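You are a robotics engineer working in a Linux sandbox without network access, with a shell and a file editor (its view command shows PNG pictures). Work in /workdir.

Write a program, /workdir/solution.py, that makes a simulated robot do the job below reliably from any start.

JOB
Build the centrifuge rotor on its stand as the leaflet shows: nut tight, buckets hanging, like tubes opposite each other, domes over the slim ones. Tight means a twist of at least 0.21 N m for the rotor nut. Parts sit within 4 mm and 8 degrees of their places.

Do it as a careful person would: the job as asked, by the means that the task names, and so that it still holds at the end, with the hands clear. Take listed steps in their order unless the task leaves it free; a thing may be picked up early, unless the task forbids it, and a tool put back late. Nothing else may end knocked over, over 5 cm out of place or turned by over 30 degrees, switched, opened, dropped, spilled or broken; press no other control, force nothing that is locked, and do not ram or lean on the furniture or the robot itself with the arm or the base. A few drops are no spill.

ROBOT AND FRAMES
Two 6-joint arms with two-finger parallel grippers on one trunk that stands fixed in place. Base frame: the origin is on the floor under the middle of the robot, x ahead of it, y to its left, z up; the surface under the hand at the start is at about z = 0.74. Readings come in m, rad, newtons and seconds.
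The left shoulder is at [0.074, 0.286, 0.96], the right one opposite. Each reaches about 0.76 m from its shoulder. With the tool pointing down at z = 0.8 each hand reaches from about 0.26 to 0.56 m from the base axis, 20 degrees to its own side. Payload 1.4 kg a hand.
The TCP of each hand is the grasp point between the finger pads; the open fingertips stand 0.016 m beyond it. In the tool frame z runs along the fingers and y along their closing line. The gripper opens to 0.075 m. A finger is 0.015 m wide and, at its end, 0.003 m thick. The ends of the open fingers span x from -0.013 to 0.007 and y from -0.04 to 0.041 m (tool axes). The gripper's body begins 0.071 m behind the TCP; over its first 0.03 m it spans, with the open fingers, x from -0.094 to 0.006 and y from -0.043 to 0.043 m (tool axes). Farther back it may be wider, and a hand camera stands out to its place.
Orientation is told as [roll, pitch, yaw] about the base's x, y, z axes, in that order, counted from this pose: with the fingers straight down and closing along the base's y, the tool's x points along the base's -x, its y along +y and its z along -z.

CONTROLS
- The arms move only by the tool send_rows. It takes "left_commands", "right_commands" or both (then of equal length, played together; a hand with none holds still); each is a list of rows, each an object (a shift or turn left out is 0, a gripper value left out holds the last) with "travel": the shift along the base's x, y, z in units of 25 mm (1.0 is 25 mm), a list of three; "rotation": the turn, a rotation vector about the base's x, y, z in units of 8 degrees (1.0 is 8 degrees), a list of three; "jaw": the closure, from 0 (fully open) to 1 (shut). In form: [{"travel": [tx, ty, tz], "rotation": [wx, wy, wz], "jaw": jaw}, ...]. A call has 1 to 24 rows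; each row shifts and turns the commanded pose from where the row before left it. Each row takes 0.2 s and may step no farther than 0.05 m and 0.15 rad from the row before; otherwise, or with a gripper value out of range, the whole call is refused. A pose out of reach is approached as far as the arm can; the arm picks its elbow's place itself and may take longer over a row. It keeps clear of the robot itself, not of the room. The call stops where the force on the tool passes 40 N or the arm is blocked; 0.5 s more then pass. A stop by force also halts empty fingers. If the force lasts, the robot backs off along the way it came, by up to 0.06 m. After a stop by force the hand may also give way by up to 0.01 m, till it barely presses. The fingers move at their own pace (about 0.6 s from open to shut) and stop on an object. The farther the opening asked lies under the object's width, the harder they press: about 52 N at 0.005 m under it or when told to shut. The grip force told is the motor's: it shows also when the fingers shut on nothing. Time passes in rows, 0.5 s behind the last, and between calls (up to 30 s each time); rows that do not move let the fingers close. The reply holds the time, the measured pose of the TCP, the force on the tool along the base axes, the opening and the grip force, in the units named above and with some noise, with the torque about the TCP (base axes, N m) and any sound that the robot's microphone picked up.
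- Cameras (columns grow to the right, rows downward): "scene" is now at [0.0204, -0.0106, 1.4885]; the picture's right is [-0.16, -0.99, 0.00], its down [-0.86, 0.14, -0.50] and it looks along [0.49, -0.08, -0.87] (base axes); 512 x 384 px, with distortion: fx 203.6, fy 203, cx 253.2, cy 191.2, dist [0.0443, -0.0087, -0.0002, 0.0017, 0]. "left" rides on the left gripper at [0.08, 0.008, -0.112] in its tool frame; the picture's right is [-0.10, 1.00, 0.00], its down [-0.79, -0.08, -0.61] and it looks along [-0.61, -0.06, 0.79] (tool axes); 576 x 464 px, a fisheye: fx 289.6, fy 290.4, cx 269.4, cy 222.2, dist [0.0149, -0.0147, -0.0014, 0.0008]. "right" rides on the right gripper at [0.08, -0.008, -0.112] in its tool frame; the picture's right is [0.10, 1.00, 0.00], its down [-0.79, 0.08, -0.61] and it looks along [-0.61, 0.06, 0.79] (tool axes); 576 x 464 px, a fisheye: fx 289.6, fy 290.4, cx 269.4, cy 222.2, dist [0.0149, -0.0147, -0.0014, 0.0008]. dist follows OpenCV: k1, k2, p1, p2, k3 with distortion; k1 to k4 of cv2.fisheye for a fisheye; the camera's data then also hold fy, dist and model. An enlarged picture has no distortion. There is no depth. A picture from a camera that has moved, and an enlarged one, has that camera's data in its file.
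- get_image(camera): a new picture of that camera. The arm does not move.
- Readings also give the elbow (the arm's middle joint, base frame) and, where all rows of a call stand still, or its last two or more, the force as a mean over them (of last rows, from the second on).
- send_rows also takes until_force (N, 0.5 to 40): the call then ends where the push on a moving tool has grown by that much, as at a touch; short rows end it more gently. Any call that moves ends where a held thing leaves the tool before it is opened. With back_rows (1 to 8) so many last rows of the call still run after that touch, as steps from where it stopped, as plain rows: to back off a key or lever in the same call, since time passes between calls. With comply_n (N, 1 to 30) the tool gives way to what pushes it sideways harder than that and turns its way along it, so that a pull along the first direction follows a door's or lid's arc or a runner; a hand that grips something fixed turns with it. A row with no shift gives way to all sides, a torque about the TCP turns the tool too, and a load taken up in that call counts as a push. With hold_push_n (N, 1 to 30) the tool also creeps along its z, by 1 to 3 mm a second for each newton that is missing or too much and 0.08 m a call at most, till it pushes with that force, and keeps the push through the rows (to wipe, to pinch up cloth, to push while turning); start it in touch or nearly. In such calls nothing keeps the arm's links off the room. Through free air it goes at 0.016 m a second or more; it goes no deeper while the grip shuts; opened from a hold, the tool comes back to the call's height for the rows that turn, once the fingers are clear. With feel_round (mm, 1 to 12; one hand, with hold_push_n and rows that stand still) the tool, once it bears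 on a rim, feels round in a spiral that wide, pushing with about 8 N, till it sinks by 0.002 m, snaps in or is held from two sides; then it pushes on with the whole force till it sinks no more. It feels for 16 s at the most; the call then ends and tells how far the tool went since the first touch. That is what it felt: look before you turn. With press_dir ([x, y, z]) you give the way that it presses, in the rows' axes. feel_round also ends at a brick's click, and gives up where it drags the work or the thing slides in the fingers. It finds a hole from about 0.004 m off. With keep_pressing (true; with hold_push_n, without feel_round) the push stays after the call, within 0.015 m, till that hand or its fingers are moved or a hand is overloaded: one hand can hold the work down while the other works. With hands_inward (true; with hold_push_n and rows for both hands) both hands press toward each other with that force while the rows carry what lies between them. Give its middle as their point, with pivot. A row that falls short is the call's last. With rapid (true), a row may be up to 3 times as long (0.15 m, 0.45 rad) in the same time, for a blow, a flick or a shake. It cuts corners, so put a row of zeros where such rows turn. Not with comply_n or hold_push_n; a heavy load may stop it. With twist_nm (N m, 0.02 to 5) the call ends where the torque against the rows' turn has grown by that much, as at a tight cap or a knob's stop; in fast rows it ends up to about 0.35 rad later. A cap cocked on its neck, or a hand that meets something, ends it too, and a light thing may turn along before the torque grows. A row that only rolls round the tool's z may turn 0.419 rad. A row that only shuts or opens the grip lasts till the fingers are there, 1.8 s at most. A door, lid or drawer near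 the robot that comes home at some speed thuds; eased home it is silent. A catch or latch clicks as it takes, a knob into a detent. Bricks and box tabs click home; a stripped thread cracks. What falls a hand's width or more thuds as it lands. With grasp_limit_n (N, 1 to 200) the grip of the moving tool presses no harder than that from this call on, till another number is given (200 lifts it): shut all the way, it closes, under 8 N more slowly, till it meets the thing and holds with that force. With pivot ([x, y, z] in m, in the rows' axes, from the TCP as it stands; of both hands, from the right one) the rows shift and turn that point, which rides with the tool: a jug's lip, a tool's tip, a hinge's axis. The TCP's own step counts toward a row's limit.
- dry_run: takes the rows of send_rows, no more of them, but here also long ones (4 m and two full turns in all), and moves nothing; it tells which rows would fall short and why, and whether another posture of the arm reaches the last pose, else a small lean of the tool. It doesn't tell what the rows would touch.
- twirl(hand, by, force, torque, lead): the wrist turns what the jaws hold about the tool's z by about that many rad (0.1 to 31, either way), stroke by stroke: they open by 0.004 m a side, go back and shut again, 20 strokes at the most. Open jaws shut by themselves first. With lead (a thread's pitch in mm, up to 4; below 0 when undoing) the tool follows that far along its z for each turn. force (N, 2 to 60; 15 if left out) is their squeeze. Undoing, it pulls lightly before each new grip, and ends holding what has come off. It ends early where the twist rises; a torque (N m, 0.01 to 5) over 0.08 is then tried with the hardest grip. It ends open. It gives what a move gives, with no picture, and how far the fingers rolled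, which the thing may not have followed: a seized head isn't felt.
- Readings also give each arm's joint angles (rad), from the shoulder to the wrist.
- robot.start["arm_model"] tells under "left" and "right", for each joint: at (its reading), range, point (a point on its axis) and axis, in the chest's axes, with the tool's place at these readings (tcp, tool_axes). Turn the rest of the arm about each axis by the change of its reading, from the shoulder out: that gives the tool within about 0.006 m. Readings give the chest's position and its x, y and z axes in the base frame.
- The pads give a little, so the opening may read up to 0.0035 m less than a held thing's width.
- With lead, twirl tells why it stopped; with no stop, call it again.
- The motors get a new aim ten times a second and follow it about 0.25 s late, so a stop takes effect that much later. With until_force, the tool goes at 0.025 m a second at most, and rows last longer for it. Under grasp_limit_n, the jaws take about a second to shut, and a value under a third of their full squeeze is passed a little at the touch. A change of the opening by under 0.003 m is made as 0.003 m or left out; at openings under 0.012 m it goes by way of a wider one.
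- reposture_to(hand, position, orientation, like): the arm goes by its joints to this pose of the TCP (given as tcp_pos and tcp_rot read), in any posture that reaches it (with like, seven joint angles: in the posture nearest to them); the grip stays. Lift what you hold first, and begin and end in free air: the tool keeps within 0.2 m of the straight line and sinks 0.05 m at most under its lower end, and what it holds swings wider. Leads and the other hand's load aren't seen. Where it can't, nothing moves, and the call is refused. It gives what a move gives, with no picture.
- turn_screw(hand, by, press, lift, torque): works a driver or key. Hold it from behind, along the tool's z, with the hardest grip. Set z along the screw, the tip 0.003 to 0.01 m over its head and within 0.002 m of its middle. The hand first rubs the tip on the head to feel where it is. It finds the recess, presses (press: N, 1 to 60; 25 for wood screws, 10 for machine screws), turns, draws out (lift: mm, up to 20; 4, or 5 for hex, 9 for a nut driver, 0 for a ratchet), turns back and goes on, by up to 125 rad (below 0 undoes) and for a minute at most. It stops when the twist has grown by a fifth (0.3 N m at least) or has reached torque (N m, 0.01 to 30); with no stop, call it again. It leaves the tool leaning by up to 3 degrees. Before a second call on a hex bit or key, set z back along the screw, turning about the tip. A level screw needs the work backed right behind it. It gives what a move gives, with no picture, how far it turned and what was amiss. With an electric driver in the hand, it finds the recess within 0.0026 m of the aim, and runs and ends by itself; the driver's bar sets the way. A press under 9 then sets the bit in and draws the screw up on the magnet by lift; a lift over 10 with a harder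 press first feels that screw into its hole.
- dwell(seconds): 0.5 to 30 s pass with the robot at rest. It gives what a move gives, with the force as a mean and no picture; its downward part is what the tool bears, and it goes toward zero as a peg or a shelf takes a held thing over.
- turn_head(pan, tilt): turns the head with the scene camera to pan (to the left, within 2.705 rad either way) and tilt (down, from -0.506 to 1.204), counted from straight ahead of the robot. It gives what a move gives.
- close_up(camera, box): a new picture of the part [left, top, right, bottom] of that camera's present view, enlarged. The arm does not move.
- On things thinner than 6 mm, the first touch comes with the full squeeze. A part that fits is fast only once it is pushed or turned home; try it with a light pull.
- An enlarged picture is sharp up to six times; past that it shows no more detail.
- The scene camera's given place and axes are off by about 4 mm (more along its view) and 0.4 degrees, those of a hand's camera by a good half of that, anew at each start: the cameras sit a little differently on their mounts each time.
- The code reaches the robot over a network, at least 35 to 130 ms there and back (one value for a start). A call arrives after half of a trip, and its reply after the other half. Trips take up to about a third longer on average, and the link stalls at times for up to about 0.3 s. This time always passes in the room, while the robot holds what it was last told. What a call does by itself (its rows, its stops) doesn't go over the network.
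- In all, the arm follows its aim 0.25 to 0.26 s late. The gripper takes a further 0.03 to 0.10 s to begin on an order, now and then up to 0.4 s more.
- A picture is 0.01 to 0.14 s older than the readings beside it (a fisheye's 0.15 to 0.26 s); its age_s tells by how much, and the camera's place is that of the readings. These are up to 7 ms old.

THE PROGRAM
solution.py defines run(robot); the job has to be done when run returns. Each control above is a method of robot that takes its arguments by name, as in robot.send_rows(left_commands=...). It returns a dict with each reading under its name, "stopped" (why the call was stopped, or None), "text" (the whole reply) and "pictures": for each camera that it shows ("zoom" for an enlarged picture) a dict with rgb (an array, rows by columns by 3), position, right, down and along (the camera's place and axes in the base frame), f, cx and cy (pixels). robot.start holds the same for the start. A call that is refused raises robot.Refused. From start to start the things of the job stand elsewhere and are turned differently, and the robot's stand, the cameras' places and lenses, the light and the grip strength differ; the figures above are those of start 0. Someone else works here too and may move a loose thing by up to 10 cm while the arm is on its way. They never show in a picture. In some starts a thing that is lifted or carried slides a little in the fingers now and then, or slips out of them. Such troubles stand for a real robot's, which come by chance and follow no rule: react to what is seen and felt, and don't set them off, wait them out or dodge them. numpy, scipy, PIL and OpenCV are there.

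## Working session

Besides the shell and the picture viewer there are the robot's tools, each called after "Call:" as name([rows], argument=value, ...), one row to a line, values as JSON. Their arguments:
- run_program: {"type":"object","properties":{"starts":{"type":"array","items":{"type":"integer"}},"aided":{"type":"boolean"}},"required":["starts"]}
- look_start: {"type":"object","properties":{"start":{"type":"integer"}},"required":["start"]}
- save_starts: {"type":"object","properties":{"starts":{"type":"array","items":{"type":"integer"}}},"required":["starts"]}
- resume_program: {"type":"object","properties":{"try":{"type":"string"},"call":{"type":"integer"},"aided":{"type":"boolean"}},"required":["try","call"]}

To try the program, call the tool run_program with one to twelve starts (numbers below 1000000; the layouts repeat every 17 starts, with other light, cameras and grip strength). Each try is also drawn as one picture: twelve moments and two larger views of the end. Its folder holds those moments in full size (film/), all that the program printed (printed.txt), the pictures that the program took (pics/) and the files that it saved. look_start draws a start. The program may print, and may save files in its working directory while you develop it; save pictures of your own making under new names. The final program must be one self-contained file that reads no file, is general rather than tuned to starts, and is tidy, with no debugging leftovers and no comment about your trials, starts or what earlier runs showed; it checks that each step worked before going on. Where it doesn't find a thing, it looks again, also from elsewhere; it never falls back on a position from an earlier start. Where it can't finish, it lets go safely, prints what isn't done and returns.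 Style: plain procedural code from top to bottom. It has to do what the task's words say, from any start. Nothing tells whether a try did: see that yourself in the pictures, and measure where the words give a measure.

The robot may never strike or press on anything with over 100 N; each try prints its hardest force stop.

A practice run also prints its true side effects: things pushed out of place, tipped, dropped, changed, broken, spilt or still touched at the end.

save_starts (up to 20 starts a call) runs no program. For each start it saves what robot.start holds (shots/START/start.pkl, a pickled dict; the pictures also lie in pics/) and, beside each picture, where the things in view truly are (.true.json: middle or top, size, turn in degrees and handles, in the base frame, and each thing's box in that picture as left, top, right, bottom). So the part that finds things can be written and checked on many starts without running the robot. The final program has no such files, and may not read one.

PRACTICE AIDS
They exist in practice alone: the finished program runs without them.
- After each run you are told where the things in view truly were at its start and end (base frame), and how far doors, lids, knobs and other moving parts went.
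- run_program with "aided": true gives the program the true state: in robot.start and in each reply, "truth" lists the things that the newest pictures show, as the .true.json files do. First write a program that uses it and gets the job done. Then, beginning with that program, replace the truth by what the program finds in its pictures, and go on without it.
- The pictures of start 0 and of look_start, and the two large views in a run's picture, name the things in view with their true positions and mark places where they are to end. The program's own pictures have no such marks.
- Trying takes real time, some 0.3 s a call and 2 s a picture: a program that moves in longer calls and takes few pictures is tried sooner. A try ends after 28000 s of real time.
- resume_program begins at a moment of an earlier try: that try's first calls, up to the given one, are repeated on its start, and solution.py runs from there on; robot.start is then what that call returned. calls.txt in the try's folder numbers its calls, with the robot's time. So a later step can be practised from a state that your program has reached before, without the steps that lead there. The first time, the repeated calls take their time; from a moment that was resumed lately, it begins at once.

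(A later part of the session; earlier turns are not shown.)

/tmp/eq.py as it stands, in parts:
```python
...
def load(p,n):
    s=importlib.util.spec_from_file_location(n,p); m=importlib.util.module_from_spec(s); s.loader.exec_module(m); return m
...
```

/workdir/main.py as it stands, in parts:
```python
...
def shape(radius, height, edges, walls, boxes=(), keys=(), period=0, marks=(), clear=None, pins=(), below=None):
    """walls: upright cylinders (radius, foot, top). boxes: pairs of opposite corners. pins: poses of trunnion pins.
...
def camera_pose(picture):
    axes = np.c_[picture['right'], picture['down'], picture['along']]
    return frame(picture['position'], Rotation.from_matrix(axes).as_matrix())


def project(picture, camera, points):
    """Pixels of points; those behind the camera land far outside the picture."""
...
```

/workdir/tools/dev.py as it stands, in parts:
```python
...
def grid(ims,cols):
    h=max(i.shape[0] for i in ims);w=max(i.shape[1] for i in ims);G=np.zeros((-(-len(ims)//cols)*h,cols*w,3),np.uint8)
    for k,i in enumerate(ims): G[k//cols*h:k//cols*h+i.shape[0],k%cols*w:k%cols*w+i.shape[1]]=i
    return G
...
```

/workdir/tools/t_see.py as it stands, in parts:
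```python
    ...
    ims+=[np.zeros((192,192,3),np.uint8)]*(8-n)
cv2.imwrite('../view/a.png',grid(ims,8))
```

View /workdir/runs/033_start404/film.png

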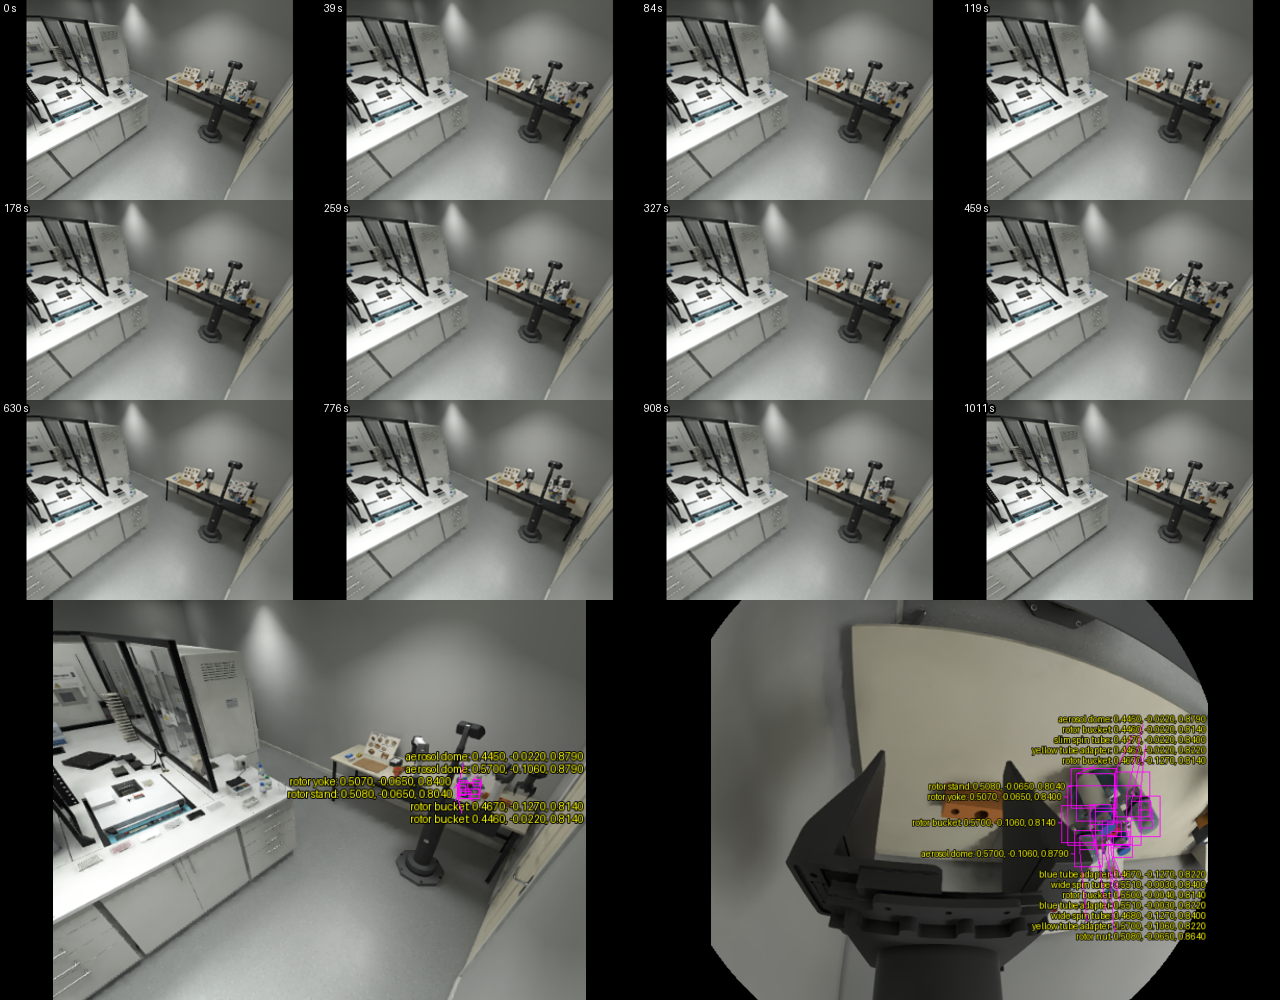

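View /workdir/runs/033_start406/film.png

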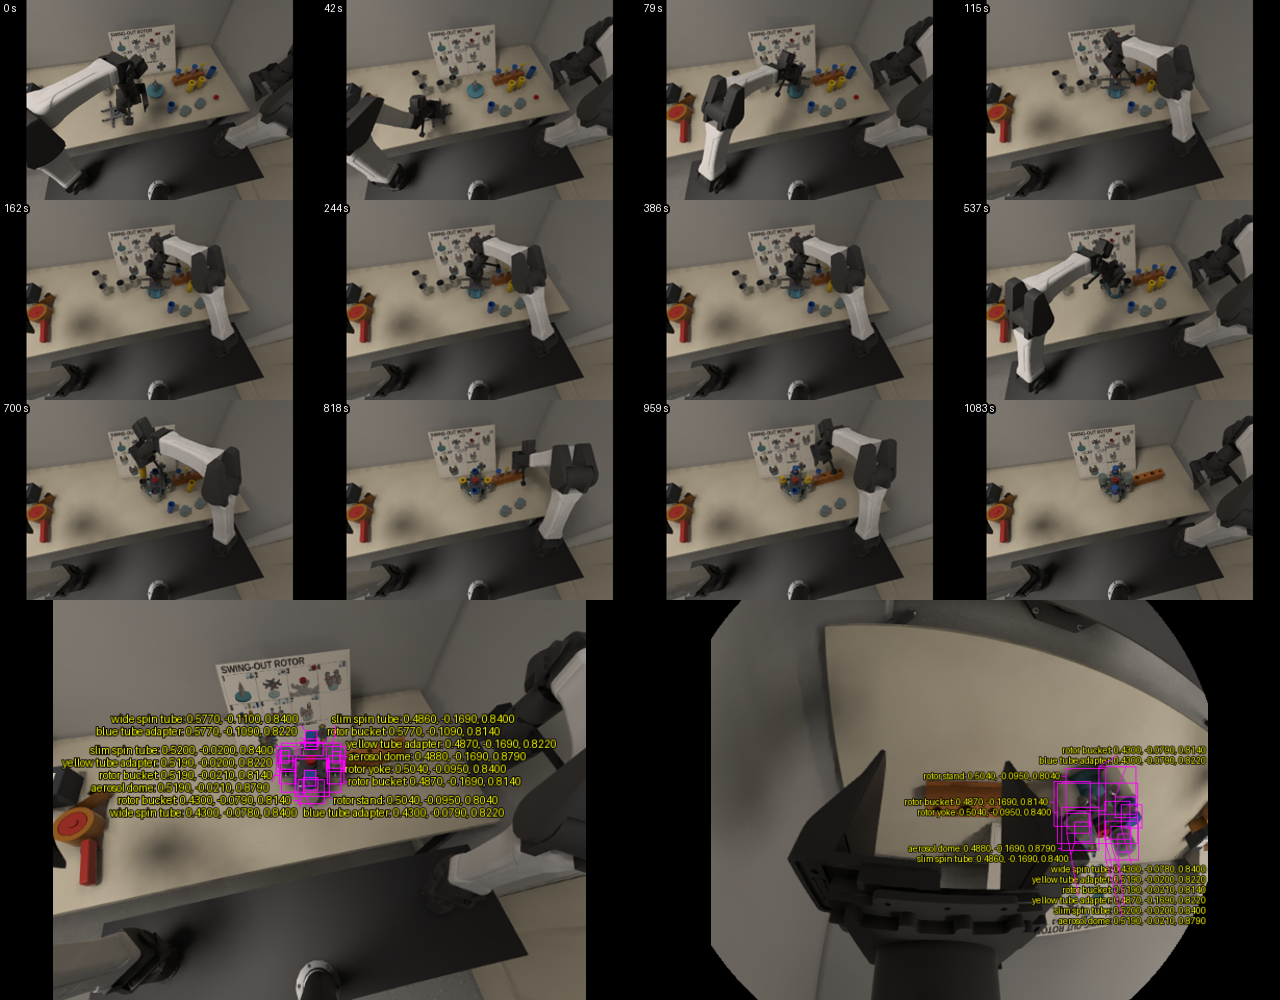

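```bash
cd /workdir && python - <<'EOF'
import glob,cv2,numpy as np,sys
sys.path.insert(0,'tools'); from dev import grid
ims=[]
for d in sorted(glob.glob('runs/033_start*')):
    fs=sorted(glob.glob(d+'/pics/*.png'),key=lambda f:int(f.split('/')[-1].split('_')[0]))
    im=cv2.imread(fs[-5]); im=np.clip((im/255.)**0.75*255,0,255).astype(np.uint8); im=cv2.resize(im,(360,360)); cv2.putText(im,d[-3:],(5,20),0,.7,(0,255,255),2); ims.append(im)
cv2.imwrite('view/a.png',grid(ims,4))
fs=sorted(glob.glob('runs/033_start404/pics/*.png'),key=lambda f:int(f.split('/')[-1].split('_')[0]))
print([f.split('/')[-1] for f in fs[-24:]])
ims=[]
for f in fs[-20:]:
    im=cv2.imread(f); im=np.clip((im/255.)**0.75*255,0,255).astype(np.uint8); im=cv2.resize(im,(290,290)); cv2.putText(im,f.split('/')[-1][:3],(5,20),0,.7,(0,255,255),2); ims.append(im)
cv2.imwrite('view/b.png',grid(ims,5))
ims=[]
for f in sorted(glob.glob('runs/033_start406/film/*.png')):
    im=cv2.imread(f); print(f,im.shape) if not ims else 0
    h,w=im.shape[:2]; im=im[int(.25*h):int(.6*h),int(.35*w):int(.63*w)]; im=cv2.resize(im,(340,320),interpolation=cv2.INTER_CUBIC); cv2.putText(im,f.split('_')[-1][:-4],(5,20),0,.7,(0,255,255),2); ims.append(im)
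cv2.imwrite('view/c.png',grid(ims,4))
EOF
ls runs/033_start406/pics | grep png | sort -n | tr '\n' ' '
```

```text
['605_zoom.png', '609_zoom.png', '611_zoom.png', '619_zoom.png', '622_zoom.png', '624_right.png', '626_zoom.png', '628_zoom.png', '637_zoom.png', '642_zoom.png', '646_zoom.png', '649_zoom.png', '651_right.png', '653_zoom.png', '655_zoom.png', '662_zoom.png', '665_zoom.png', '669_zoom.png', '672_zoom.png', '675_zoom.png', '676_zoom.png', '677_zoom.png', '678_zoom.png', '679_zoom.png']
runs/033_start406/film/00_0s.png (400, 640, 3)
000_left.png 000_right.png 000_scene.png 004_right.png 005_zoom.png 007_right.png 010_right.png 014_left.png 015_zoom.png 017_left.png 020_left.png 021_zoom.png 022_zoom.png 023_zoom.png 026_left.png 028_zoom.png 030_zoom.png 044_zoom.png 049_zoom.png 052_zoom.png 065_zoom.png 069_zoom.png 073_right.png 076_zoom.png 078_zoom.png 087_zoom.png 091_zoom.png 095_zoom.png 099_zoom.png 102_zoom.png 105_zoom.png 117_zoom.png 124_zoom.png 130_zoom.png 137_zoom.png 143_zoom.png 150_zoom.png 157_zoom.png 164_zoom.png 171_zoom.png 179_zoom.png 185_zoom.png 192_zoom.png 199_zoom.png 205_zoom.png 211_zoom.png 218_zoom.png 224_zoom.png 239_zoom.png 244_left.png 246_zoom.png 248_zoom.png 259_zoom.png 263_zoom.png 274_zoom.png 277_zoom.png 279_left.png 281_zoom.png 283_zoom.png 290_zoom.png 294_zoom.png 296_zoom.png 303_zoom.png 306_zoom.png 309_left.png 311_zoom.png 313_zoom.png 323_zoom.png 325_zoom.png 335_zoom.png 338_zoom.png 342_left.png 344_zoom.png 347_zoom.png 360_zoom.png 364_zoom.png 370_zoom.png 372_zoom.png 385_zoom.png 388_zoom.png 393_right.png 395_zoom.png 397_zoom.png 404_zoom.png 406_zoom.png 415_zoom.png 418_zoom.png 420_right.png 422_zoom.png 424_zoom.png 435_zoom.png 437_zoom.png 444_zoom.png 447_zoom.png 449_right.png 451_zoom.png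 453_zoom.png 466_zoom.png 470_zoom.png 478_zoom.png 481_zoom.png 483_right.png 485_zoom.png 487_zoom.png 494_zoom.png 496_zoom.png 504_zoom.png 507_zoom.png 509_right.png 511_zoom.png 513_zoom.png 522_zoom.png 526_zoom.png 530_zoom.png 540_zoom.png 543_zoom.png 545_right.png 548_zoom.png 550_zoom.png 560_zoom.png 565_zoom.png 574_zoom.png 577_zoom.png 580_right.png 582_zoom.png 584_zoom.png 594_zoom.png 597_zoom.png 599_zoom.png 608_zoom.png 611_zoom.png 613_right.png 616_zoom.png 618_zoom.png 627_zoom.png 629_zoom.png 638_zoom.png 641_zoom.png 643_right.png 645_zoom.png 647_zoom.png 657_zoom.png 662_zoom.png 664_zoom.png 667_zoom.png 670_zoom.png 672_right.png 674_zoom.png 676_zoom.png 682_zoom.png 684_zoom.png 689_zoom.png 692_zoom.png 695_zoom.png 696_zoom.png 697_zoom.png 698_zoom.png 699_zoom.png 
```

View /workdir/view/a.png

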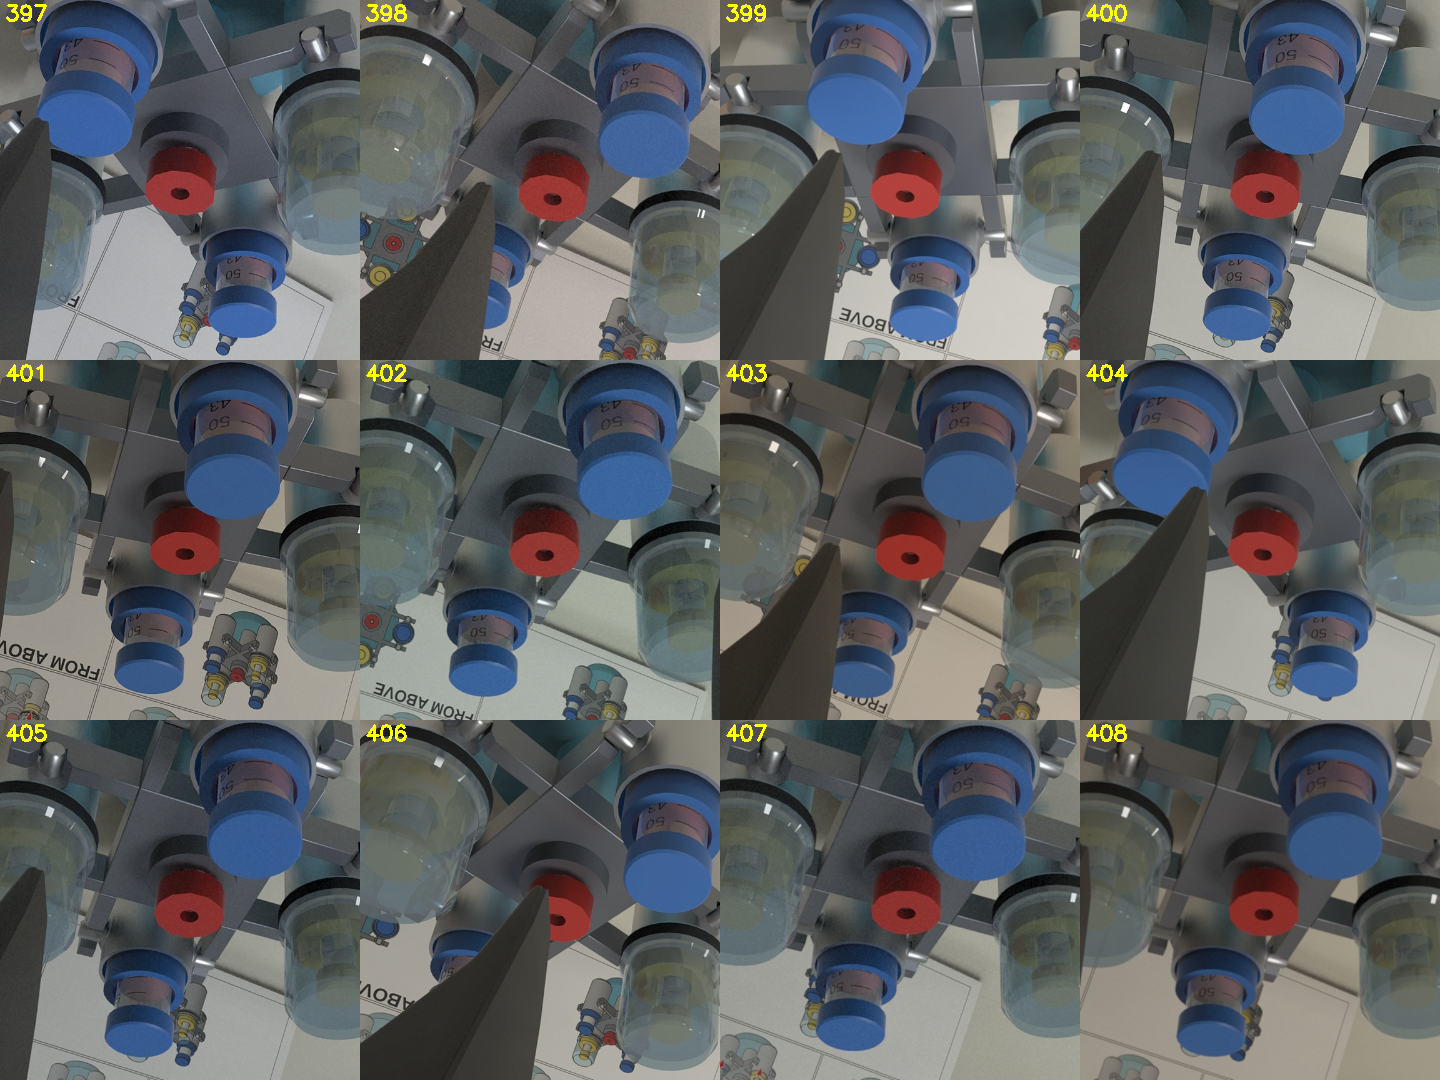

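View /workdir/view/b.png

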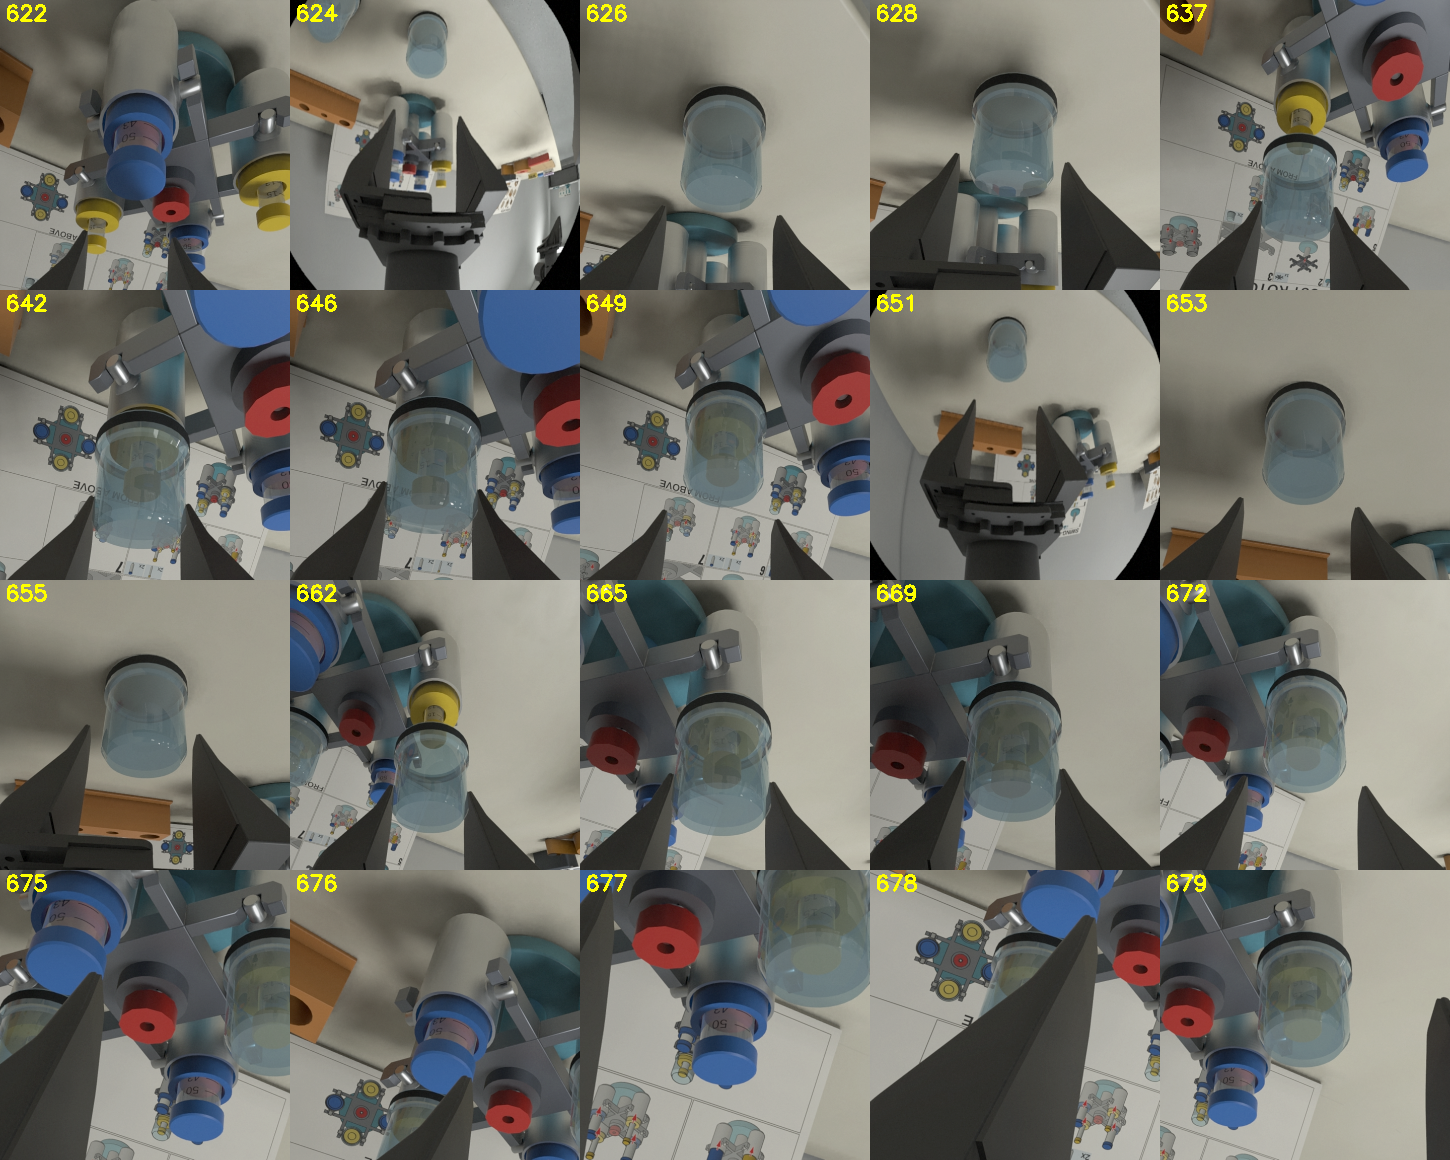

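```bash
cd /workdir && python - <<'EOF'
import glob,cv2,numpy as np,sys
sys.path.insert(0,'tools'); from dev import grid
ims=[]
for n in (44,49,52,65,69,87,91,105,117,150,185,211,218,224,239,259,263,277,290,306):
    f=glob.glob('runs/033_start406/pics/%03d_*.png'%n)[0]
    im=cv2.imread(f); im=np.clip((im/255.)**0.75*255,0,255).astype(np.uint8); im=cv2.resize(im,(290,290)); cv2.putText(im,str(n),(5,20),0,.7,(0,255,255),2); ims.append(im)
cv2.imwrite('view/b.png',grid(ims,5))
EOF
sed -n 36,66p runs/033_start406/calls.txt | tr '\n' ';'
```

```text
36 61.2 s send_rows;37 62.6 s send_rows;38 64.0 s send_rows;39 64.4 s close_up;40 66.2 s send_rows;41 67.6 s send_rows;42 68.0 s close_up;43 69.9 s send_rows;44 71.3 s send_rows;45 72.7 s send_rows;46 74.6 s send_rows;47 79.0 s send_rows;48 80.4 s send_rows;49 81.9 s send_rows;50 86.3 s send_rows;51 87.9 s send_rows;52 88.3 s close_up;53 89.8 s send_rows;54 91.4 s send_rows;55 91.8 s close_up;56 97.7 s send_rows;57 100.3 s send_rows;58 100.7 s get_image;59 102.9 s send_rows;60 103.3 s close_up;61 105.1 s send_rows;62 105.5 s close_up;63 107.0 s send_rows;64 108.4 s send_rows;65 109.9 s send_rows;66 115.3 s send_rows;
```

View /workdir/view/b.png

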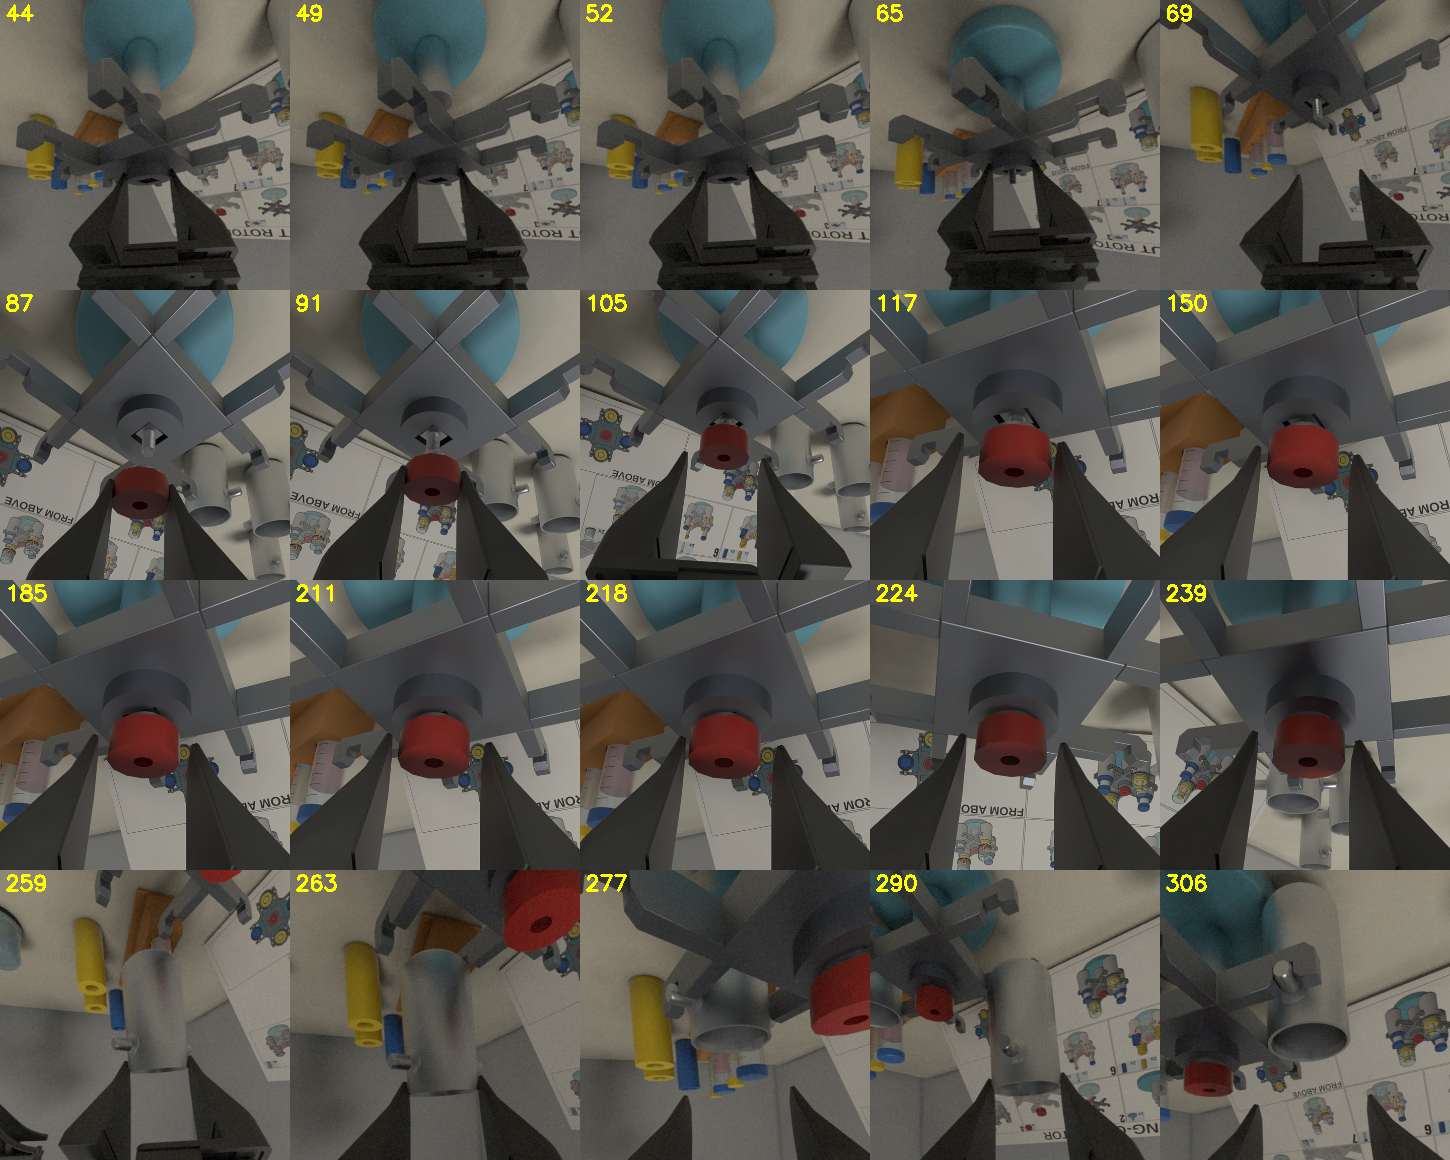

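```bash
cd /workdir && cat runs/033_start406/pics/087_zoom.json | head -c 600; echo; python - <<'EOF'
import glob,cv2,numpy as np,sys,json
sys.path.insert(0,'tools'); from dev import *
# direction of the yoke's straight edges, from a top-down warp of the plane of its upper face
for n in (69,87,91,105,117,185,218,224,239,263,404,695):
    f=glob.glob('runs/033_start406/pics/%03d_*.png'%n)[0]; J=json.load(open(f[:-4]+'.json')); im=cv2.imread(f,0).astype(np.float32)
    cam=M.camera_pose(J); x,y=np.meshgrid(np.arange(-.1,.1,.0004),np.arange(-.1,.1,.0004)); P=np.stack([x+.505,y-.094,0*x+.8427],-1)
    px=M.project(J,cam,P).astype(np.float32); w=cv2.remap(im,px,None,cv2.INTER_LINEAR); ok=cv2.erode(cv2.remap(np.ones_like(im),px,None,cv2.INTER_NEAREST),np.ones((15,15)))
    w=cv2.GaussianBlur(w,(0,0),2); gx,gy=cv2.Scharr(w,cv2.CV_32F,1,0),cv2.Scharr(w,cv2.CV_32F,0,1); m=np.minimum(np.hypot(gx,gy),60)**2*ok*(np.hypot(x,y)<.075)
    h=np.bincount((np.degrees(np.arctan2(gy,gx))%90).astype(int).ravel()%90,m.ravel(),90); h=h+np.roll(h,1)+np.roll(h,-1)
    print(n,'yaw mod 90 -> %.0f'%(h.argmax()+.5-180),'peak/mean %.1f'%(h.max()/h.mean()))
EOF
```

```text
{"position": [0.4083, -0.1614, 0.9793], "right": [-0.5353, 0.8444, -0.0232], "down": [0.4334, 0.2981, 0.8505], "along": [0.7251, 0.4452, -0.5254], "f": 545.2, "cx": 273.9, "cy": 461.0, "age_s": 0.214}
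69 yaw mod 90 -> -102 peak/mean 3.1
87 yaw mod 90 -> -100 peak/mean 3.5
91 yaw mod 90 -> -100 peak/mean 3.0
105 yaw mod 90 -> -100 peak/mean 2.6
117 yaw mod 90 -> -100 peak/mean 4.1
185 yaw mod 90 -> -100 peak/mean 3.8
218 yaw mod 90 -> -100 peak/mean 3.6
224 yaw mod 90 -> -98 peak/mean 3.0
239 yaw mod 90 -> -102 peak/mean 2.8
263 yaw mod 90 -> -102 peak/mean 2.5
404 yaw mod 90 -> -102 peak/mean 3.1
695 yaw mod 90 -> -158 peak/mean 1.9
```

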